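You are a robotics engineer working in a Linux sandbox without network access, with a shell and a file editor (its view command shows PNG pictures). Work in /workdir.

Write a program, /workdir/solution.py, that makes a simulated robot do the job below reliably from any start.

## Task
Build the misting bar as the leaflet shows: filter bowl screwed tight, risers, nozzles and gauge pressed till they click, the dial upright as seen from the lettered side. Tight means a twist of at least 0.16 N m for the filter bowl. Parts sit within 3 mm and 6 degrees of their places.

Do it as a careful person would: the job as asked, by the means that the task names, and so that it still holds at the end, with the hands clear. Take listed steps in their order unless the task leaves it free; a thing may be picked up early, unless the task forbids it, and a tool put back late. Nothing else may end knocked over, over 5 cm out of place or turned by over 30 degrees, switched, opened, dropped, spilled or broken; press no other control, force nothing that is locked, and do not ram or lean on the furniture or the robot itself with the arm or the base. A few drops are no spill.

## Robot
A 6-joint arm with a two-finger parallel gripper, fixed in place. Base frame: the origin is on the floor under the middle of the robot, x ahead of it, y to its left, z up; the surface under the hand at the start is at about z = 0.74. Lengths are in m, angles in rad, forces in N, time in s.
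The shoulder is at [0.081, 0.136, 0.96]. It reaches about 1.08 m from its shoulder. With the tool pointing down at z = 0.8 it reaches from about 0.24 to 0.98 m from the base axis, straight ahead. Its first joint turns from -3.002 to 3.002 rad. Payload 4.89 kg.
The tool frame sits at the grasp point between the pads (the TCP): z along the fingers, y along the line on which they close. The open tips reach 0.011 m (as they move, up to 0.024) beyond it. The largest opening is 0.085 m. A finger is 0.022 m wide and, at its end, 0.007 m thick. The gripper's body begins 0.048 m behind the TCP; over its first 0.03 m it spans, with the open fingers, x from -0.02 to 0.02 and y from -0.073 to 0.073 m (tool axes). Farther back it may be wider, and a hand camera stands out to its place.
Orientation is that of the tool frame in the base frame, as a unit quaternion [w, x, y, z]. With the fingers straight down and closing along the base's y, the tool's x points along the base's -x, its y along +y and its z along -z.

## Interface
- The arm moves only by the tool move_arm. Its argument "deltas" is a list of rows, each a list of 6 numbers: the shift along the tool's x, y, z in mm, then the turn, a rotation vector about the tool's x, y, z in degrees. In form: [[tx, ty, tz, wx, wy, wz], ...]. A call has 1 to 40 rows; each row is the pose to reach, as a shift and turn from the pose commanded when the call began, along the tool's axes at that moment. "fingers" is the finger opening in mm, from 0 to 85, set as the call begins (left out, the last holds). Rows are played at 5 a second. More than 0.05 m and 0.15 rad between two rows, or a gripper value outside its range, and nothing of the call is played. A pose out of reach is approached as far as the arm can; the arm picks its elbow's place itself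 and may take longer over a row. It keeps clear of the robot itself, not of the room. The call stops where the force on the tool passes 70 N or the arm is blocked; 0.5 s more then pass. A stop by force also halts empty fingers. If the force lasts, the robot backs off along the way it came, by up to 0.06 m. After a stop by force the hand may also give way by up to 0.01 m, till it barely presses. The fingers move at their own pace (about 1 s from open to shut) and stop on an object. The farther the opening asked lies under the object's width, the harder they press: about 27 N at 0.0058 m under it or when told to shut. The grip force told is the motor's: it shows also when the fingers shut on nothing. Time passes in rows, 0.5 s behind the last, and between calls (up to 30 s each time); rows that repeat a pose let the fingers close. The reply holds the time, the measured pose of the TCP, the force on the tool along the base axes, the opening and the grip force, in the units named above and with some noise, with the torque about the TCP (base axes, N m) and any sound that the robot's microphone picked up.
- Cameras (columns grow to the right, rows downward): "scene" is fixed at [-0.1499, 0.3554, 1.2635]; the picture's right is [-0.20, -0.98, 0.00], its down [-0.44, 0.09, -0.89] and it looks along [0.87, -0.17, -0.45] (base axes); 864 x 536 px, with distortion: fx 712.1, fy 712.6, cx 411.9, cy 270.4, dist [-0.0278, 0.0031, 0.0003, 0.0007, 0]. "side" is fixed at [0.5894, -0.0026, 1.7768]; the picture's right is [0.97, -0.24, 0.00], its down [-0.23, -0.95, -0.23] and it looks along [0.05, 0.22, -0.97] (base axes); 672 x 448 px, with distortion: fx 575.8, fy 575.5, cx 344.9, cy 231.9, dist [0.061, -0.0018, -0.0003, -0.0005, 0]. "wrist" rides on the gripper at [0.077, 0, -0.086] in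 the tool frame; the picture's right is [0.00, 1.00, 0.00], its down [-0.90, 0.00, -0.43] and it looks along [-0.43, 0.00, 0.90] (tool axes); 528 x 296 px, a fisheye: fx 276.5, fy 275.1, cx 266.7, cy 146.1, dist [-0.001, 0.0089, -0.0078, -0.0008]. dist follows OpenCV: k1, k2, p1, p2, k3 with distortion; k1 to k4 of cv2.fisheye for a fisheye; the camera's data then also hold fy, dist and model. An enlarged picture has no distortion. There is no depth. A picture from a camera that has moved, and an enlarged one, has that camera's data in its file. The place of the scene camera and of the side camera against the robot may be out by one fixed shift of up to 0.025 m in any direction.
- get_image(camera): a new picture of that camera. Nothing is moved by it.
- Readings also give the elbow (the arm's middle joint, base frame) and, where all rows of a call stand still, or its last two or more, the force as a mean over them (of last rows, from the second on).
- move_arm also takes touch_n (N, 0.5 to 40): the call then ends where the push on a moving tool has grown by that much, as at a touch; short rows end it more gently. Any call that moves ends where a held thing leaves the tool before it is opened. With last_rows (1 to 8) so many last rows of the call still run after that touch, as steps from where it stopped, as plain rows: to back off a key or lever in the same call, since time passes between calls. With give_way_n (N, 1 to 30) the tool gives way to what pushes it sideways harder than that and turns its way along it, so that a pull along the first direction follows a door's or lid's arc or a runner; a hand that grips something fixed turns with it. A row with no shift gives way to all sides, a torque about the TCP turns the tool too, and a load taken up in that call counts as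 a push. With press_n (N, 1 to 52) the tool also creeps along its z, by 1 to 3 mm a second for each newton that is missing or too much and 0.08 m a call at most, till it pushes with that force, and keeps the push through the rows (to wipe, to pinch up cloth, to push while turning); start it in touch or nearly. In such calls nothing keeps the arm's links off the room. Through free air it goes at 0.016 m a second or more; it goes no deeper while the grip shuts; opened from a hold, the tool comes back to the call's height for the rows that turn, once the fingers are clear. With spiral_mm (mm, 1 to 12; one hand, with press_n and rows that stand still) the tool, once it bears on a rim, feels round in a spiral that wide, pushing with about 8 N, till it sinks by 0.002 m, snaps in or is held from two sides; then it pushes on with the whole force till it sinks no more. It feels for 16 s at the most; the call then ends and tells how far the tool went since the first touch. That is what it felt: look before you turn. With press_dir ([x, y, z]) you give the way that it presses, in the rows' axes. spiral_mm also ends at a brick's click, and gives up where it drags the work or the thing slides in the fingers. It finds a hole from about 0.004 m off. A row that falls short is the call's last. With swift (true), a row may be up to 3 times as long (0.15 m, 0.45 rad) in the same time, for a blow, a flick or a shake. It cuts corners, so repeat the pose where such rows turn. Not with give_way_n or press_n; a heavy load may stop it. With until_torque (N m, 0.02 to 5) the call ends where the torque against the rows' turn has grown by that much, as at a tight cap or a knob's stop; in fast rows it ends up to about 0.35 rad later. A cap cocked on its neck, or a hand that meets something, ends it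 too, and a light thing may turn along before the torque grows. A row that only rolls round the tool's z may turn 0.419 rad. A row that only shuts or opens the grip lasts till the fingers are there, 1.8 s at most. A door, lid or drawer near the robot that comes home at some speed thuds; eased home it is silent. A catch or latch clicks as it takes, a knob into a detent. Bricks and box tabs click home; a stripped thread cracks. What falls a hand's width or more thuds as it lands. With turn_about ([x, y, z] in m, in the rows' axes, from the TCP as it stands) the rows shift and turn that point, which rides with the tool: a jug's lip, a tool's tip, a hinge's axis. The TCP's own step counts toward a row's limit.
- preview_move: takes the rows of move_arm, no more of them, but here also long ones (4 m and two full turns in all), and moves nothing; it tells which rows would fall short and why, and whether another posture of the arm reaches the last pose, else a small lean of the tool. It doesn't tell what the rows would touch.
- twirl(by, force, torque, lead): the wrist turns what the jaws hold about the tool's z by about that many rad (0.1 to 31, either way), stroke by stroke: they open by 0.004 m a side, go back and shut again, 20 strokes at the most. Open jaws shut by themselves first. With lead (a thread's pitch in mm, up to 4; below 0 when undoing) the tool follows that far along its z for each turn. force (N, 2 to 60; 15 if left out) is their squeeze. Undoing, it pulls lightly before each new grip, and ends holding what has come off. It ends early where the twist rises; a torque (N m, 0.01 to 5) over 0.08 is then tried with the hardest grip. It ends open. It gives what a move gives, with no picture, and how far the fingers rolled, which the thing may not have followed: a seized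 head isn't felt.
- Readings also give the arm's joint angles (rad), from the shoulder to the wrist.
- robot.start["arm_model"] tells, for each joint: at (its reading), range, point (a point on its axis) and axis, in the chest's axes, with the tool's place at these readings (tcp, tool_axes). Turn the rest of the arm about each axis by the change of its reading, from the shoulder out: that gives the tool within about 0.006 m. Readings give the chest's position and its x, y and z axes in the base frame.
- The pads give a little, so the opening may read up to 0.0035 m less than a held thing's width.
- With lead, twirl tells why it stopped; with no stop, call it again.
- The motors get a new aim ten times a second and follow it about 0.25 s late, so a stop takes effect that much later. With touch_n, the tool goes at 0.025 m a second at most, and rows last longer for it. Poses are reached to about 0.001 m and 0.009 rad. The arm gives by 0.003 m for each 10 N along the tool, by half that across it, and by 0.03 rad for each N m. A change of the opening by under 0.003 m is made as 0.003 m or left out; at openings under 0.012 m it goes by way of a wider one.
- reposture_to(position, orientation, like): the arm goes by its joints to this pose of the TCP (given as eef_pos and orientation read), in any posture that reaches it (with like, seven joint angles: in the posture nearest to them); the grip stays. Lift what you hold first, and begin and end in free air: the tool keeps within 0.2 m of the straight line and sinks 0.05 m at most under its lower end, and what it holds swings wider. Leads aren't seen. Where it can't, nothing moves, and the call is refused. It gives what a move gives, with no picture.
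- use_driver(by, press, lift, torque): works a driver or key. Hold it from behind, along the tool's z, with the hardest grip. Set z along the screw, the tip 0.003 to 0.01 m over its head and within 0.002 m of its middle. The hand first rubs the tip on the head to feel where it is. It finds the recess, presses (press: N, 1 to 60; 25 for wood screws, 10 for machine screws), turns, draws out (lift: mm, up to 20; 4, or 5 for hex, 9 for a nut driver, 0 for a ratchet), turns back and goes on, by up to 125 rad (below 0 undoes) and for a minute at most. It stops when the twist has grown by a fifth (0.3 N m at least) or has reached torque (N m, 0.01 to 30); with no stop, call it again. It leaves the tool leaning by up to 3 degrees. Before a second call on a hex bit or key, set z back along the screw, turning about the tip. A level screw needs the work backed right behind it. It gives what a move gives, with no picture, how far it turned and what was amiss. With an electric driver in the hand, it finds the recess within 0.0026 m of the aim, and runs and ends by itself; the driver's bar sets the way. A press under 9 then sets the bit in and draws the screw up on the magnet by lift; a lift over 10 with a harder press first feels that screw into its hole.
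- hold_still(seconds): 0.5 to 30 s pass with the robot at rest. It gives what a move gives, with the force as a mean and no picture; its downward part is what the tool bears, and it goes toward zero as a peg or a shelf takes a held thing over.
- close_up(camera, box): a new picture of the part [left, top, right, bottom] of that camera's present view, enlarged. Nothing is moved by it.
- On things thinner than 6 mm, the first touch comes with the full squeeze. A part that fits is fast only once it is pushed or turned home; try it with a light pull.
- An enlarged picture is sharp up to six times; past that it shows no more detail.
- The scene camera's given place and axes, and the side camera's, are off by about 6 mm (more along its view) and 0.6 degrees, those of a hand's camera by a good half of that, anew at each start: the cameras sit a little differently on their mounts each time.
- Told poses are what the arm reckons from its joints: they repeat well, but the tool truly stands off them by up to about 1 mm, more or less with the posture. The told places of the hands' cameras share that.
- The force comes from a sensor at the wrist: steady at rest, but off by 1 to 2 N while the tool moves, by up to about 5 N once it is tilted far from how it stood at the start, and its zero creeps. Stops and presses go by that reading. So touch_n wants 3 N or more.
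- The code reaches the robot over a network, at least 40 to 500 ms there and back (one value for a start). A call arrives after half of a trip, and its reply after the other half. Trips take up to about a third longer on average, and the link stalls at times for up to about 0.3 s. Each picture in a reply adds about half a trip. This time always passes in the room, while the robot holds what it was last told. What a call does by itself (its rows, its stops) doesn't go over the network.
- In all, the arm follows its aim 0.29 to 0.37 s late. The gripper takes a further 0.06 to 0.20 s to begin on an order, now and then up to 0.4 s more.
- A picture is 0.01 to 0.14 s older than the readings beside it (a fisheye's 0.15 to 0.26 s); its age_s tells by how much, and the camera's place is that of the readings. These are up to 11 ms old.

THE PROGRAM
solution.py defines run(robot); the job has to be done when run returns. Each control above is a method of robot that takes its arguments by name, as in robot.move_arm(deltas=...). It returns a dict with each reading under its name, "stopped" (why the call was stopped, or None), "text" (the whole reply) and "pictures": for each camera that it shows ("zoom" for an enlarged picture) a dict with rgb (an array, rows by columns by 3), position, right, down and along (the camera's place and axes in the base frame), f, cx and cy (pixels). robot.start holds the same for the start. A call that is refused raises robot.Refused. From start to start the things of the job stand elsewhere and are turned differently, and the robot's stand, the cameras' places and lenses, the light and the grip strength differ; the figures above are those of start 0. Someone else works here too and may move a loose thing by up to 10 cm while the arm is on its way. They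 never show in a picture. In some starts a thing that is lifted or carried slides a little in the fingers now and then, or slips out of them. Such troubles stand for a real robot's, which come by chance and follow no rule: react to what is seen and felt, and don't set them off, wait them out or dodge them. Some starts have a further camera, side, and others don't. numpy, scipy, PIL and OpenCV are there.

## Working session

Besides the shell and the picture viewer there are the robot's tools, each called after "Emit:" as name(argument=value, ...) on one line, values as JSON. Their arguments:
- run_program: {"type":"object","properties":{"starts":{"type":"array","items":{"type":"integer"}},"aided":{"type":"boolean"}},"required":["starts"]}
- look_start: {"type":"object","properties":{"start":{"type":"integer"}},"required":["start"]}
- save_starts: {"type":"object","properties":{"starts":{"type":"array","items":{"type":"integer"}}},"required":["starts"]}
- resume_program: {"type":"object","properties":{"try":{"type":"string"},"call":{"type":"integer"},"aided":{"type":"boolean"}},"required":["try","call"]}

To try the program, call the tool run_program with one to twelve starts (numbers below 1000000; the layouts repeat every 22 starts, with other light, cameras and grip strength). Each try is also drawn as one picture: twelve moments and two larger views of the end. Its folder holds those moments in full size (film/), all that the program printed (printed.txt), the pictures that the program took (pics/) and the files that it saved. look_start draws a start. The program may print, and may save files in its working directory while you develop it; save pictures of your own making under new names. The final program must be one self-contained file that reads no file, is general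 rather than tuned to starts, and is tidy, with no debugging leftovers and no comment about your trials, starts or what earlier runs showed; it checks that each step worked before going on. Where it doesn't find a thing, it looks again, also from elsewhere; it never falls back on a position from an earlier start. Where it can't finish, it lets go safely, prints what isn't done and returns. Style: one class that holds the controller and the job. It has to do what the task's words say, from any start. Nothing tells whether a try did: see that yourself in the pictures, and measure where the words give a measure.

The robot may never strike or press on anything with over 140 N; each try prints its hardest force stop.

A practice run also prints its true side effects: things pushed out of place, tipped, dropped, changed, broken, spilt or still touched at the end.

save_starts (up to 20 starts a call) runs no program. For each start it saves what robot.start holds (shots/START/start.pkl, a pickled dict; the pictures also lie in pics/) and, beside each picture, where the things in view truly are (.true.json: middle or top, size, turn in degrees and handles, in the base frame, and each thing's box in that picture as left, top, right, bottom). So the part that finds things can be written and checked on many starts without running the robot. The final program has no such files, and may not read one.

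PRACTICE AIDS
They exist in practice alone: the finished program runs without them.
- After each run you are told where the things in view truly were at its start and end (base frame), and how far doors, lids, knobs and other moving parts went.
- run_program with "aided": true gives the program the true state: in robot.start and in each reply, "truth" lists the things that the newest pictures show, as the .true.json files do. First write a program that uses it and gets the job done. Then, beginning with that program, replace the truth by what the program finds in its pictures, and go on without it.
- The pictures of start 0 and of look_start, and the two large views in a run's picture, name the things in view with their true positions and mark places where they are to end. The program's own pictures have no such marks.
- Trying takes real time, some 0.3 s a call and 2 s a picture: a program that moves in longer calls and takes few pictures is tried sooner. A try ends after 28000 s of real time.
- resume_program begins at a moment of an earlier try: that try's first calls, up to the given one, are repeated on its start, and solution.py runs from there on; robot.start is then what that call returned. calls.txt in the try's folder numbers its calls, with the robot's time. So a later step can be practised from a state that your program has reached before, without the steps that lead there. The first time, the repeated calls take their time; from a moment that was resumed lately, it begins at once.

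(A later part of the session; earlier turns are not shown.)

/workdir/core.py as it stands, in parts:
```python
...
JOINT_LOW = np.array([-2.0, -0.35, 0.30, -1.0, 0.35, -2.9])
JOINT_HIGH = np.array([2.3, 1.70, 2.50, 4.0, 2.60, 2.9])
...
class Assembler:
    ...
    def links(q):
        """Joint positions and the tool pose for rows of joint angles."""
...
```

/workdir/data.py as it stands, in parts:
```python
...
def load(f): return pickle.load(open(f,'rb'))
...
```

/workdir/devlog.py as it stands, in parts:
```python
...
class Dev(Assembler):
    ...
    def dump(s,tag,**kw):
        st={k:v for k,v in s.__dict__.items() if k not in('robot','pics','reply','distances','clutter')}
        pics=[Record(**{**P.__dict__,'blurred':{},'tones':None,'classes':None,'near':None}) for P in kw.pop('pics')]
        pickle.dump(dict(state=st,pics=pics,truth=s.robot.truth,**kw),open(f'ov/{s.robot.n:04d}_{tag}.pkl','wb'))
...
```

Emit:
run_program(starts=[3], aided=true)

```text
start 3: the program ran to its end; ended at 81 s after 693 calls; force stops 0; side effects: none; picture: runs/023_start3/film.png
truly, at the start (base frame, m): nozzle strainer middle [0.347, -0.737, 0.752], turned -16.0 degrees; nozzle strainer middle [0.223, -0.758, 0.752], turned 78.0 degrees; nozzle strainer middle [0.365, -0.42, 0.752], turned -66.0 degrees; nozzle strainer middle [0.26, -0.794, 0.752], turned 18.0 degrees; filter cartridge middle [0.266, -0.337, 0.763], turned -102.0 degrees; blue riser middle [0.419, -0.288, 0.799], turned -135.0 degrees; blue mist nozzle middle [0.645, -0.373, 0.751], turned -121.0 degrees; red riser middle [0.492, -0.215, 0.784], turned -135.0 degrees; red mist nozzle middle [0.345, -0.27, 0.751], turned 91.0 degrees; green riser middle [0.455, -0.252,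 0.807], turned -135.0 degrees; green mist nozzle middle [0.514, -0.305, 0.751], turned 63.0 degrees; yellow riser middle [0.382, -0.325, 0.792], turned -135.0 degrees; yellow mist nozzle middle [0.478, -0.595, 0.751], turned -20.0 degrees; pressure gauge middle [0.63, -0.278, 0.761], turned -90.0 degrees; filter bowl middle [0.125, -0.591, 0.762], turned 137.0 degrees; pumice jug middle [0.599, -0.117, 0.803], turned 135.0 degrees
truly, at the end (base frame, m): nozzle strainer middle [0.347, -0.737, 0.752], turned -16.0 degrees; nozzle strainer middle [0.223, -0.758, 0.752], turned 78.0 degrees; nozzle strainer middle [0.365, -0.42, 0.752], turned -66.0 degrees; nozzle strainer middle [0.26, -0.794, 0.752], turned 18.0 degrees; filter cartridge middle [0.266, -0.337, 0.763], turned -102.0 degrees; blue riser middle [0.419, -0.288, 0.799], turned -135.0 degrees; blue mist nozzle middle [0.645, -0.373, 0.751], turned -121.0 degrees; red riser middle [0.492, -0.215, 0.784], turned -135.0 degrees; red mist nozzle middle [0.345, -0.27, 0.751], turned 91.0 degrees; green riser middle [0.455, -0.252, 0.807], turned -135.0 degrees; green mist nozzle middle [0.514, -0.305, 0.751], turned 63.0 degrees; yellow riser middle [0.382, -0.325, 0.792], turned -135.0 degrees; yellow mist nozzle middle [0.478, -0.595, 0.751], turned -20.0 degrees; pressure gauge middle [0.63, -0.278, 0.761], turned -90.0 degrees; filter bowl middle [0.125, -0.591, 0.762], turned 137.0 degrees
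690
```

```bash
cd /workdir && cat > t_a.py <<'E'
from core import *
import pickle,re,collections
D=pickle.load(open('runs/023_start3/probe.pkl','rb')); C=collections.Counter(); ok=[];bad=[]
for path,short,text in D:
    if not short: C['ok']+=1; ok+=list(path[2::3]); continue
    m=re.search(r'row (\d+): ([^;)]*)',str(short)); k=int(m[1])-1; C[m[2][:40]]+=1; ok+=list(path[:max(k-1,0)][::-3])
    if 'body' in m[2] or 'itself' in m[2]: bad.append(path[k])
print(C); ok=np.array(ok); bad=np.array(bad); pickle.dump((ok,bad),open('/tmp/okbad.pkl','wb'))
inside=lambda q:np.all((q>JOINT_LOW)&(q<JOINT_HIGH),1)
b=bad[inside(bad)]; b=b[np.argsort(b[:,0])]; print(len(bad),len(b)); L=Assembler.links(b)
for k in np.linspace(0,len(b)-1,36).astype(int): print(np.round(b[k],2),'e',np.round(L.elbow[k],2),'w0',np.round(L.wrist0[k],2))
E
python3 t_a.py | sed 's/  */ /g'
```

```text
Counter({'ok': 459, "the arm would meet the robot's body": 200, 'joint 6 at its end (1 is at the shoulder': 25, 'joint 3 at its end (1 is at the shoulder': 6})
200 173
[-2. -0.07 2.1 2.68 1.03 0.29] e [0.07 0.03 1.38] w0 [-0.07 -0.29 1.21]
[-1.99 0.93 0.87 1.98 2.6 0.6 ] e [-0.08 -0.31 1.21] w0 [-0.23 -0.66 1.12]
[-1.97 0.29 2.17 3.08 1.16 0.52] e [ 0.01 -0.11 1.37] w0 [-0.08 -0.34 1.06]
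[-1.97 0.56 2.09 3.76 0.91 -2.04] e [-0.03 -0.21 1.32] w0 [-0.1 -0.38 0.97]
[-1.95 0.51 1.82 2.92 1.26 1.05] e [-0.02 -0.19 1.33] w0 [-0.12 -0.46 1.06]
[-1.94 0.49 2.17 2.9 0.81 -1.63] e [-0.01 -0.18 1.34] w0 [-0.08 -0.35 0.99]
[-1.93 0.45 1.72 1.6 2.07 0.36] e [-0.01 -0.17 1.34] w0 [-0.12 -0.48 1.12]
[-1.92 0.38 2.19 3.04 1.49 1.65] e [ 0.01 -0.15 1.36] w0 [-0.07 -0.35 1.03]
[-1.92 0.49 2.3 3.64 0.7 1.3 ] e [-0.01 -0.19 1.34] w0 [-0.05 -0.32 0.97]
[-1.91 0.41 2. 2.78 2.15 -1.27] e [ 0. -0.16 1.35] w0 [-0.08 -0.41 1.06]
[-1.89 0.05 2.39 2.25 0.7 1.77] e [ 0.05 -0.02 1.38] w0 [-0.03 -0.26 1.08]
[ 1.27 -0.29 2.04 1.94 1. 0.16] e [ 0.02 -0.12 1.37] w0 [0.14 0.25 1.3 ]
[ 1.9 -0.06 2.11 2.56 1. -0.03] e [ 0.07 -0.03 1.38] w0 [-0.04 0.3 1.2 ]
[ 2.02 -0.01 2.23 2.63 0.7 2.07] e [ 0.06 -0. 1.38] w0 [-0.07 0.28 1.15]
[ 2.15 1.16 0.47 1.82 1.81 -2.21] e [-0.15 0.33 1.13] w0 [-0.37 0.65 1.11]
[ 2.16 0.07 1.73 1.87 1.62 -1.37] e [0.04 0.03 1.38] w0 [-0.17 0.34 1.29]
[ 2.17 0.04 2.08 2.76 1.68 -1.31] e [0.05 0.01 1.38] w0 [-0.14 0.29 1.18]
[ 2.18 0.8 1.09 2.11 1.5 -2.12] e [-0.11 0.25 1.26] w0 [-0.33 0.56 1.13]
[2.18 0.62 2.25 3.15 0.9 0.5 ] e [-0.08 0.2 1.31] w0 [-0.14 0.29 0.93]
[2.18 0.58 1.67 1.91 1.23 1.45] e [-0.07 0.19 1.32] w0 [-0.25 0.44 1.07]
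[2.19 0.77 1.14 1.22 1.72 0.31] e [-0.11 0.24 1.26] w0 [-0.33 0.54 1.13]
[2.19 0.58 1.74 3.04 1.34 0.23] e [-0.07 0.19 1.32] w0 [-0.24 0.42 1.05]
[ 2.19 0.79 1.2 1.31 2.17 -0.78] e [-0.12 0.25 1.26] w0 [-0.32 0.54 1.1 ]
[ 2.19 0.77 1.69 1.91 0.6 -1.53] e [-0.11 0.24 1.27] w0 [-0.26 0.44 0.96]
[ 2.2 0.2 2.19 2.84 1.62 -0.72] e [0.01 0.07 1.38] w0 [-0.15 0.29 1.09]
[2.2 0.56 1.82 1.84 0.81 0.49] e [-0.07 0.18 1.32] w0 [-0.23 0.4 1.04]
[ 2.2 0.56 1.3 2.09 1.31 -0.72] e [-0.07 0.18 1.32] w0 [-0.29 0.49 1.21]
[2.2 0.65 0.88 1.16 1.79 1.7 ] e [-0.09 0.21 1.3 ] w0 [-0.32 0.52 1.32]
[ 2.2 0.53 1.02 1. 1.69 -2.14] e [-0.07 0.17 1.33] w0 [-0.3 0.49 1.33]
[2.21 0.58 1.02 1.69 1.81 0.48] e [-0.08 0.19 1.32] w0 [-0.31 0.5 1.3 ]
[ 2.21 0.53 1.86 3.22 2.19 -0.87] e [-0.07 0.17 1.33] w0 [-0.23 0.39 1.04]
[2.21 0.49 1.38 1.02 2.32 0.52] e [-0.06 0.16 1.34] w0 [-0.28 0.46 1.22]
[ 2.21 0.61 1.46 1.79 1.15 -1.31] e [-0.09 0.19 1.31] w0 [-0.29 0.47 1.12]
[2.22 0.47 1.62 2.14 1.42 0.83] e [-0.06 0.15 1.34] w0 [-0.26 0.43 1.14]
[2.22 0.49 1.86 3. 1.87 0.4 ] e [-0.06 0.16 1.34] w0 [-0.23 0.38 1.06]
[2.23 0.32 1.84 2.01 1.79 1.38] e [-0.02 0.1 1.36] w0 [-0.22 0.36 1.15]
```

```bash
cd /workdir; wc -l core.py; cat solution.py | head -30; sed -n 1,420p core.py
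```

```text
1578 core.py
import sys; sys.path.insert(0,'/workdir')
from core import *
import pickle,re
def run(robot):
    A=Assembler(robot); rng=np.random.default_rng(1); out=[]
    for home,lo,hi in (([-1.3,0.3,1.6,1.9,1.57,0],-2.4,-1.4),([0.5,0.1,1.6,1.7,1.57,0],-1.4,1.6),([1.6,0.3,1.6,1.9,1.57,0],1.6,2.7)):
        A.follow(A.between([A.q,np.array(home)])); n=0
        while n<230:
            q=rng.uniform([lo,-0.45,0.3,-1,0.3,-2.9],[hi,1.7,2.6,4,2.7,2.9]); L=A.links(q[None])
            if not(0.76<L.p[0,2]<1.15 and L.R[0,2,2]<-0.15 and L.wrist0[0,2]>0.82 and 0.38<np.hypot(*L.p[0,:2])): continue
            n+=1; path=np.linspace(A.q,q,31)[1:]; M=A.links(path)
            d=np.hstack([(M.p-A.p)@A.R/MM,Rotation.from_matrix(A.R.T@M.R).as_rotvec(degrees=True)])
            try: r=robot.preview_move(deltas=d.tolist())
            except robot.Refused as e: continue
            out.append((path,r.get('would fall short'),r['text'][:600]))
    pickle.dump(out,open('probe.pkl','wb')); print(len(out))
"""Builds the misting bar of the leaflet with one arm and its hand camera."""
from contextlib import contextmanager
from itertools import product
from types import SimpleNamespace as Record

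import cv2
import numpy as np
from scipy import ndimage, stats
from scipy.spatial.transform import Rotation

MM = 0.001
UP = np.array([0.0, 0.0, 1.0])
TABLE_Z = 0.74

# The arm and the hand.
SHOULDER = np.array([0.06, 0.0, 0.96])
UPPER_ARM, FOREARM, WRIST_1, WRIST_2, HAND = 0.425, 0.392, 0.134, 0.100, 0.2421
JOINT_LOW = np.array([-2.0, -0.35, 0.30, -1.0, 0.35, -2.9])
JOINT_HIGH = np.array([2.3, 1.70, 2.50, 4.0, 2.60, 2.9])
LENS = np.array([0.077, 0.0, -0.086])
LENS_AXES = np.array([[0.0, 1.0, 0.0], [-0.9026, 0.0, -0.4304], [-0.4304, 0.0, 0.9026]])
OPEN = 0.085

# Colour classes of pixels, as bits.
WOOD, LIGHT, GREY, DARK, DIM, RED, GREEN, BLUE, YELLOW, ORANGE, FADED = (1 << bit for bit in range(11))
NEUTRAL = LIGHT | GREY | DARK
COLOURS = {"blue": BLUE, "red": RED, "green": GREEN, "yellow": YELLOW}
KIT = ([f"{colour} {kind}" for kind in ("riser", "nozzle") for colour in COLOURS]
       + ["cartridge", "gauge", "bowl"] + 4 * ["strainer"])


def shape(profile, keys=(), grips=(0,), entry=0.0, clicks=False):
    """A solid of revolution, in mm.

    profile: rows of height, radius and the colours of the band that ends there.
    keys: colours by which it is spotted, each with the height of that patch's middle.
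    grips: the heights at which it may be held, the best first. entry: how far it slides onto its seat.
    """
    h, r, paint = np.array(profile, float).T
    stack = np.array([h[:-1], h[1:], np.maximum(r[:-1], r[1:])])[:, np.diff(h) > 0] * MM
    starts = np.flatnonzero(np.diff(stack[2], prepend=0))
    bands = np.array([stack[0, starts], np.r_[stack[0, starts[1:]], stack[1, -1]], stack[2, starts]])
    return Record(h=h * MM, r=r * MM, paint=paint.astype(int), length=h.max() * MM, radius=r.max() * MM, bands=bands,
                  keys=keys, grips=np.array(grips) * MM, girth=2 * np.interp(grips[0], h, r) * MM, entry=entry * MM,
                  clicks=clicks)


def riser(length, colour):
    return shape([(0, 0, 0), (0, 2.7, colour), (2, 4, colour), (14, 4, colour), (14, 7, colour), (length, 7, colour),
                  (length, 4.5, colour), (length, 0, 0)], [(colour, length / 2 + 7)],
                 [length - 14, length / 2 + 7, 26], 14, True)


def nozzle(colour):
    return shape([(0, 0, 0), (0, 9.3, colour | DARK), (0, 10.8, colour), (22.8, 10.8, colour), (27.6, 4, colour),
                  (27.6, 3.3, 0), (30.2, 3.3, YELLOW | DIM), (30.2, 0, YELLOW | DIM)], [(colour, 13)], [12], 20, True)


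SHAPES = {
    "cartridge": shape([(0, 0, 0), (0, 7, NEUTRAL), (0, 12, NEUTRAL), (6, 12, ORANGE), (20, 12, GREY | DIM),
                        (26, 12, ORANGE), (40, 12, GREY | DIM), (46, 12, ORANGE), (46, 7, NEUTRAL), (46, 0, NEUTRAL)],
                       [(ORANGE, 23), (NEUTRAL, 46)], [34], 14),
    "bowl": shape([(0, 0, 0), (0, 22.3, NEUTRAL), (17, 22.3, DARK), (17, 20.5, DARK), (61, 20.5, LIGHT | GREY),
                   (66, 16, LIGHT | GREY), (66, 0, LIGHT | GREY)], [(NEUTRAL, 32), (DARK, 9)], [46], 56),
    "gauge": shape([(0, 0, 0), (0, 3, YELLOW | DIM), (1.5, 4, 0), (22, 4, YELLOW | DIM), (22, 20, DARK),
                    (41, 20, DARK), (42, 18.2, 0), (42, 0, LIGHT)], [(NEUTRAL, 31), (LIGHT, 42)], [32], 14, True),
    "strainer": shape([(0, 0, 0), (0, 2.4, NEUTRAL | DIM), (1, 3.2, 0), (15, 3.2, NEUTRAL | DIM | FADED),
                       (15, 6, LIGHT | GREY | FADED), (24, 6, LIGHT | GREY | FADED), (24, 0, LIGHT)], [(LIGHT, 21)], [19.5], 15),
    "blue riser": riser(99, BLUE), "red riser": riser(69, RED),
    "green riser": riser(114, GREEN), "yellow riser": riser(84, YELLOW),
    **{name + " nozzle": nozzle(colour) for name, colour in COLOURS.items()},
    "port": shape([(0, 0, 0), (0, 9.2, 0), (16, 9.2, YELLOW), (16, 0, YELLOW)]),
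    "spigot": shape([(0, 0, 0), (0, 16.8, 0), (9, 16.8, DARK), (9, 4.9, DARK), (21, 4.9, DARK), (24, 3, DARK),
                     (24, 0, DARK)]),
}

# The manifold in its own frame: x runs to the spigot, the lettered side faces -y.
PORTS = np.array([-152.5, -97.5, -42.5, 12.5, 70.5]) * MM
SPIGOT, BAR_TOP = 134.5 * MM, 36 * MM
BODY = np.array([[(-182.5, -45, 0), (167.5, 45, 8)], [(-176.5, -21, 0), (161.5, 21, 36)],
                 [(160, -6, 17), (182.5, 6, 29)]]) * MM
RACKS, RACK_TOP, STEM = [(252, 40), (180, 40)], 23 * MM, 14 * MM

# The map of the bench, in the manifold's frame.
MAP_CORNER, MAP_SIZE, CELL = np.array([-0.66, -0.45]), np.array([1.2, 0.9]), 3 * MM
MAP_X, MAP_Y = (corner + CELL * np.arange(round(side / CELL)) for corner, side in zip(MAP_CORNER, MAP_SIZE))
CLUTTER_TOP, LEAFLET_SLOPE = 0.3, 1.9

# Views of the survey: the spot looked at, the lean of the line of sight, and the roll of the wrist.
SURVEY = [((0.0, 0.0), (0.0, -0.5), 0.0), ((0.22, 0.05), (0.1, 0.1), 1.5), ((0.22, -0.05), (-0.6, 0.1), 1.5),
          ((0.2, 0.0), (-0.1, -0.7), 0.0), ((0.0, -0.1), (0.0, 0.4), -1.5), ((0.0, 0.05), (-0.1, 0.0), -1.5),
          ((-0.1, -0.05), (0.6, -0.1), 0.0), ((-0.3, 0.0), (0.1, -0.7), 1.5), ((-0.3, 0.1), (0.0, 0.0), 1.5),
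          ((-0.3, -0.1), (0.0, 0.4), 0.0), ((-0.25, -0.05), (-0.6, 0.0), 0.0)]

# The job.
NEEDLE = np.radians(225)
THREAD_DEPTH, TIGHT = 6 * MM, 0.24
HOVER, LIFT = 0.06, 0.035
AZIMUTHS = np.radians(np.arange(0, 360, 15))


def unit(v):
    return v / np.linalg.norm(v, axis=-1, keepdims=True)


def dot(a, b):
    return np.sum(a * b, axis=-1)


def turn(rotation_vector):
    return Rotation.from_rotvec(rotation_vector).as_matrix()


def heading(angle):
    return np.stack([np.cos(angle), np.sin(angle), np.zeros_like(angle)], -1)


def across(axis):
    """Two unit vectors at right angles to the axis and to each other."""
    first = unit(np.cross(axis, UP if abs(axis[2]) < 0.9 else [1.0, 0.0, 0.0]))
    return first, np.cross(axis, first)


def piece(name, foot, axis=UP):
    """A part in a pose: its foot is the end that goes down when it is fitted."""
    return Record(name=name, shape=SHAPES[name], foot=foot, axis=axis, seated=False, score=0.0)


def middle(part):
    return part.foot + part.axis * part.shape.length / 2


def underside(part):
    """The height of the part's lowest point."""
    low, high, radius = part.shape.bands
    return part.foot[2] + np.min(np.minimum(low * part.axis[2], high * part.axis[2]) - radius * np.hypot(*part.axis[:2]))


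def nearest(part, point):
    """The point of the part's axis that lies nearest to the given one."""
    return part.foot + part.axis * ((point - part.foot) @ part.axis)


def outside(excess):
    """Signed distance to a box, from how far each coordinate lies beyond its faces."""
    return np.linalg.norm(np.maximum(excess, 0), axis=-1) + np.minimum(excess.max(axis=-1), 0)


class Assembler:
    def __init__(self, robot):
        self.robot = robot
        self.lens = robot.start["pictures"]["wrist"]
        self.mount = np.zeros(6)
        self.origin, self.axes = np.array([0.0, 0.0, TABLE_Z]), np.eye(3)
        self.table_end, self.table_front = 0.25, -0.2
        self.clutter, self.distances = None, None
        self.held, self.grip, self.clicked = None, None, False
        self.wood, self.tare = None, np.zeros(6)
        self.last_seen, self.empty_spots = None, []
        self.body, self.fittings, self.racks, self.parts = [], [], [], []
        self.note(robot.start)
        self.aim = self.p, self.R

    # ---- kinematics ----

    @staticmethod
    def links(q):
        """Joint positions and the tool pose for rows of joint angles."""
        out, left = heading(q[:, 0]), heading(q[:, 0] + np.pi / 2)

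        def lean(angle):
            return np.sin(angle)[:, None] * out + np.cos(angle)[:, None] * UP

        pitch = q[:, 1] + q[:, 2] - q[:, 3]
        elbow = SHOULDER + UPPER_ARM * lean(q[:, 1])
        wrist0 = elbow + FOREARM * lean(q[:, 1] + q[:, 2])
        wrist1 = wrist0 + WRIST_1 * left
        ahead = lean(pitch + np.pi / 2)
        wrist2 = wrist1 + WRIST_2 * ahead
        z = np.cos(q[:, 4:5]) * left + np.sin(q[:, 4:5]) * lean(pitch + np.pi)
        x = -np.cos(q[:, 5:]) * ahead - np.sin(q[:, 5:]) * np.cross(z, ahead)
        return Record(left=left, ahead=ahead, elbow=elbow, wrist0=wrist0, wrist1=wrist1, wrist2=wrist2,
                      p=wrist2 + HAND * z, R=np.stack([x, np.cross(z, x), z], -1))

    @staticmethod
    def joints(p, R):
        """Joint angles for rows of tool poses; NaN where the arm cannot reach."""
        x, z = R[:, :, 0], R[:, :, 2]
        wrist = p - HAND * z - SHOULDER
        with np.errstate(invalid="ignore"):
            pan = np.arctan2(wrist[:, 1], wrist[:, 0]) - np.arcsin(WRIST_1 / np.hypot(wrist[:, 0], wrist[:, 1]))
            pan = (pan + np.pi) % (2 * np.pi) - np.pi
            out, left = heading(pan), heading(pan + np.pi / 2)
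            pitch = np.arctan2(-dot(z, out), -z[:, 2])
            ahead = np.cos(pitch)[:, None] * out - np.sin(pitch)[:, None] * UP
            wrist = wrist - WRIST_2 * ahead
            far, high = dot(wrist, out), wrist[:, 2]
            bend = np.arccos((far ** 2 + high ** 2 - UPPER_ARM ** 2 - FOREARM ** 2) / (2 * UPPER_ARM * FOREARM))
            lift = np.arctan2(far, high) - np.arctan2(FOREARM * np.sin(bend), UPPER_ARM + FOREARM * np.cos(bend))
            roll = np.arctan2(-dot(x, np.cross(z, ahead)), -dot(x, ahead))
            return np.stack([pan, lift, bend, lift + bend - pitch, np.arccos(dot(z, left)), roll], -1)

    @staticmethod
    def tip(width):
        """How far the fingertips reach beyond the TCP at this opening."""
        return 0.024 - 0.057 * (1 - np.cos(np.arcsin(width / 0.114 - 0.103)))

    # ---- collisions ----

    def hand_spheres(self, width):
        """The hand as rows of x, y, z and radius in the tool frame."""
        finger = [(x, y, 0, 0) for x in (-11, 0, 11) for y in (0, 7.5)] + [(x, 0, -6, 0) for x in (-11, 11)]
        finger += [(x, 4, z, 4) for x in (-7, 0, 7) for z in (-4, -12, -20, -29)]
        finger += [(x, y, z, r) for x in (-6, 6) for y, z, r in ((9, -11, 5), (9, -20, 6), (9, -30, 6), (11, -42, 9),
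                                                                 (21, -52, 10))]
        finger = np.array(finger) * MM + [0, width / 2, self.tip(width), 0]
        knuckle = np.array([0, 0.054, -0.078, 0.018])
        side = np.vstack([finger, knuckle, (knuckle + finger[-1] * [0, 1, 1, 1.6]) / 2])
        body = np.array([(0, 0, -75, 30), (0, 0, -105, 43), (0, 0, -135, 43), (83, 0, -99, 26), (55, 0, -115, 18),
                         (-50, 0, -110, 27)]) * MM
        return np.vstack([side, side * [1, -1, 1, 1], body])

    def solids(self, points, skip=(), reach=0.002):
        """Distance from points to the manifold, the racks and the parts, up to the given reach."""
        flat = points.reshape(-1, 3)
        x, y, z = columns = np.ascontiguousarray(flat.T)
        gap = np.full(len(flat), reach)
        things = self.body + self.racks + [part for part in self.fittings + self.parts
                                           if not any(part is other for other in skip)]
        if not len(flat) or not things:
            return gap.reshape(points.shape[:-1])
        centres, halves = np.array([(thing.middle, np.abs(thing.axes) @ thing.half) if hasattr(thing, "half") else (
            middle(thing), np.abs(thing.axis) * thing.shape.length / 2 + thing.shape.radius)
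            for thing in things]).transpose(1, 0, 2)
        lows, highs = centres - halves - reach, centres + halves + reach
        for k in np.flatnonzero(np.all((lows < columns.max(axis=1)) & (highs > columns.min(axis=1)), axis=1)):
            thing, low, high = things[k], lows[k], highs[k]
            close = np.flatnonzero((z < high[2]) & (x > low[0]) & (x < high[0]) & (y > low[1]) & (y < high[1]))
            if len(close):
                gap[close] = np.minimum(gap[close], self.gap_to(thing, flat[close]))
        return gap.reshape(points.shape[:-1])

    @staticmethod
    def gap_to(thing, points):
        """Distance from points to a box, or to a part, which is taken as a stack of cylinders."""
        if hasattr(thing, "half"):
            return outside(np.abs((points - thing.middle) @ thing.axes) - thing.half)
        offset = points - thing.foot
        height = offset @ thing.axis
        aside = np.sqrt(np.maximum(dot(offset, offset) - height ** 2, 0))
        gap = np.inf
        for low, high, radius in thing.shape.bands.T:
            beyond, beside = np.maximum(low - height, height - high), aside - radius
            gap = np.minimum(gap, np.where((beyond > 0) & (beside > 0), np.hypot(beyond, beside),
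                                           np.maximum(beyond, beside)))
        return gap

    def room(self, points):
        """Distance from points to the wall at the table's end and to the other things that stand on the table."""
        local = (points - self.origin) @ self.axes
        gap = self.table_end - local[..., 0]
        if self.distances is None:
            return np.minimum(gap, local[..., 2] - CLUTTER_TOP + 0.02)
        index = (local - np.r_[MAP_CORNER, 0])[..., ::-1] / (2 * CELL)
        cell = np.clip(np.rint(index), 0, np.array(self.distances.shape) - 1).astype(int)
        beyond = np.linalg.norm(index - cell, axis=-1) * 2 * CELL
        mapped = self.distances[cell[..., 0], cell[..., 1], cell[..., 2]]
        return np.minimum(gap, np.where(beyond > 2 * CELL, np.hypot(mapped, beyond), mapped))

    def clearance(self, q, width, skip=(), reach=0.03, laden=False):
        """Least gap between the robot, with what it holds if laden, and its surroundings, for rows of joint angles.

        The table's height is known so well that a gap to it counts for more than it measures.
        """
        gap = np.full(len(q), -1.0)
        valid = np.all(np.isfinite(q), axis=1)
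        arm = self.links(q[valid])
        hand = self.hand_spheres(width)
        if laden:
            skin = self.samples(piece(self.held.name, self.grip.foot, self.grip.axis), LENS)[::3, :3]
            hand = np.vstack([hand, np.column_stack([skin, np.full(len(skin), MM)])])
        centres = [arm.elbow, arm.elbow + 0.14 * arm.left, (arm.elbow + arm.wrist0) / 2,
                   arm.wrist0 - 0.02 * arm.left, arm.wrist0 + 0.06 * arm.left, arm.wrist1 - 0.015 * arm.ahead,
                   arm.wrist2 - 0.015 * arm.R[:, :, 2], arm.wrist2 + 0.06 * arm.R[:, :, 2]]
        radii = np.r_[hand[:, 3], 0.085, 0.085, 0.06, 0.07, 0.06, 0.07, 0.07, 0.05]
        points = np.concatenate([arm.p[:, None] + hand[:, :3] @ arm.R.transpose(0, 2, 1), np.stack(centres, 1)], 1)
        gaps = np.minimum(self.room(points) - radii - 0.004, 2.5 * (points[..., 2] - TABLE_Z - radii))
        for group in (radii <= 0.01, radii > 0.01):
            near = self.solids(points[:, group], skip, reach + radii[group].max()) - radii[group]
            gaps[:, group] = np.minimum(gaps[:, group], near)
        gap[valid] = np.minimum(gaps.min(axis=1), reach)
        return gap

    def postures(self, p, R):
        """Like joints, but also NaN outside the joint ranges that keep the arm off its own body."""
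        q = self.joints(p, R)
        q[~np.all((q > JOINT_LOW) & (q < JOINT_HIGH), axis=1)] = np.nan
        return q

    # ---- moving ----

    def call(self, control, **arguments):
        try:
            return getattr(self.robot, control)(**arguments)
        except self.robot.Refused as refusal:
            raise RuntimeError(f"the robot refused: {refusal}") from refusal

    def note(self, reply):
        self.p = np.array(reply["eef_pos"], float)
        self.R = Rotation.from_quat(np.roll(reply["orientation"], -1)).as_matrix()
        self.q = np.delete(reply["joint angles"], 2)
        self.width = float(np.clip(reply["gripper_width"], 0, OPEN))
        self.load = np.r_[reply["force"], reply["torque"]] - self.tare
        self.clicked |= "snap" in str(reply.get("heard")) or "click" in str(reply.get("heard"))
        if self.held:
            self.held.foot, self.held.axis = self.p + self.R @ self.grip.foot, self.R @ self.grip.axis
        return reply

    def play(self, p, R, **options):
        """Sends rows of tool poses to the arm; True if they were played to their end.

        Rows count from the pose last commanded, which is estimated from what was asked and what was reached.
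        """
        for first in range(0, len(p), 40):
            asked_p, asked_R = p[first:first + 40], R[first:first + 40]
            shifts = (asked_p - self.aim[0]) @ self.aim[1] / MM
            turns = Rotation.from_matrix(self.aim[1].T @ asked_R).as_rotvec(degrees=True)
            reply = self.note(self.call("move_arm", deltas=np.hstack([shifts, turns]).tolist(), **options))
            short = reply["stopped"] or any(key.startswith("out of reach") for key in reply)
            lost = short or "press_n" in options or np.linalg.norm(self.p - asked_p[-1]) > 0.002
            self.aim = self.blend(asked_p[-1], asked_R[-1], self.p, self.R, 1.0 if lost else 0.3)
            if self.held and (self.width < 0.003 or "left the" in str(reply["stopped"])):
                self.forget(self.held)
                raise RuntimeError("it slipped out of the fingers")
            if short:
                return False
        return True

    @staticmethod
    def blend(p0, R0, p1, R1, share):
        """The poses at this share of the way from one pose to another."""
        return p0 + share * (p1 - p0), turn(share * Rotation.from_matrix(R1 @ R0.T).as_rotvec()) @ R0

    def line(self, p, R, step):
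        """Poses along the straight line from the present one, without that."""
        swing = Rotation.from_matrix(R @ self.aim[1].T).magnitude()
        count = int(max(np.linalg.norm(p - self.aim[0]) / step, swing / 0.1)) + 1
        return self.blend(*self.aim, p, R, np.arange(1, count + 1)[:, None] / count)

    def follow(self, path, **options):
        """Plays a finely sampled joint path in as few rows as the arm accepts, and lets the arm settle."""
        arm = self.links(path)
        rows, (p, R), stride = [], self.aim, 0.028 if self.held else 0.044
        for k in range(1, len(path)):
            if np.linalg.norm(arm.p[k] - p) > stride or np.trace(R.T @ arm.R[k]) < 1 + 2 * np.cos(0.135):
                rows.append(k - 1)
                p, R = arm.p[k - 1], arm.R[k - 1]
        rows += [len(path) - 1] * 2
        return self.play(arm.p[rows], arm.R[rows], **options)

    @staticmethod
    def between(stops):
        """A joint path through the given postures."""
        legs = [np.linspace(a, b, int(np.abs(b - a) @ [1, 1, 1, 0.5, 0.5, 0.5] / 0.012) + 2)
                for a, b in zip(stops, stops[1:])]
        return np.vstack(legs)

    def raised(self, q, rise):
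        """Postures that lift the tool from q, drawing it in where the arm would not reach."""
        arm = self.links(q[None])
        share = np.linspace(0, 1, 5)[1:, None]
        for pull in (0.0, 0.4, 1.0, -0.4):
            way = UP + pull * unit((SHOULDER - arm.p[0]) * [1, 1, 0])
            stops = self.postures(arm.p + share * rise * way, np.repeat(arm.R, len(share), 0))
            if np.all(np.isfinite(stops)):
                return list(stops)
        return []

    def routes(self, start, goal):
        """Joint paths between two postures, from the lowest to the highest."""
        levels = self.links(np.array([start, goal])).p[:, 2] - TABLE_Z
        heights = np.array([0, 0.06, 0.09, 0.12, 0.16, 0.2, 0.24] if self.held else [0, 0.12, 0.2])
        rises = np.maximum(heights[:, None] - levels, 0)
        pairs = set(product(*rises.T)) if self.held else set(map(tuple, rises))
        pairs = [(*pair, False) for pair in sorted(pairs, key=lambda pair: np.sum((levels + pair) ** 2))]
        pairs += [(*np.maximum(height - levels, 0), tuck) for tuck in (False, True) for height in (0.28, 0.38)]
        for up, down, tuck in pairs:
            tucked = [np.array([q[0], -0.1, 1.8, 1.9, np.pi / 2, q[5]]) for q in (start, goal)] if tuck else []
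            yield self.between([start] + self.raised(start, up) + tucked + self.raised(goal, down)[::-1] + [goal])

    def travel(self, goal, width):
        """Takes the arm to a posture along a path that keeps clear of everything known."""
        start = self.joints(self.p[None], self.R[None])[0]
        best, best_path = -np.inf, None
        for path in self.routes(start if np.all(np.isfinite(start)) else self.q, goal):
            gaps = self.clearance(path[::2], max(width, self.width), [self.held], laden=bool(self.held))
            p = self.links(path[::2]).p
            wanted = np.minimum(gaps[0] + 0.2 * np.linalg.norm(p - p[0], axis=1),
                                gaps[-1] + 0.2 * np.linalg.norm(p - p[-1], axis=1))
            spare = np.min(gaps - np.minimum(wanted, 0.02 if self.held else 0.03))
            if spare > best:
                best, best_path = spare, path
            if spare > -0.002:
                break
        fingers = {} if self.held else {"fingers": width / MM}
        return best > -0.015 and self.follow(best_path, **fingers)

    # ---- pictures ----

    def develop(self, shot, wood=None):
        """Turns a camera's reply into a picture with colour classes, which are taken relative to the table top."""
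        logs = np.log(cv2.GaussianBlur(shot["rgb"].astype(np.float32), (0, 0), 0.7) + 12)
        tint, light = logs[..., :2] - logs[..., 1:], logs.mean(axis=2)
        if wood is None:
            bright = tint[light >= np.percentile(light, 35)]
            warmth = bright.sum(axis=1)
            wood = np.median(bright[warmth >= np.percentile(warmth, [12, 97]).mean()], axis=0)
        u, v = np.moveaxis(tint - wood.astype(np.float32), 2, 0)
        woody = (np.abs(u - 0.02) < 0.08) & (np.abs(v - 0.03) < 0.13)
        light = light - np.percentile(light[woody] if woody.mean() > 0.03 else light, 60)
```

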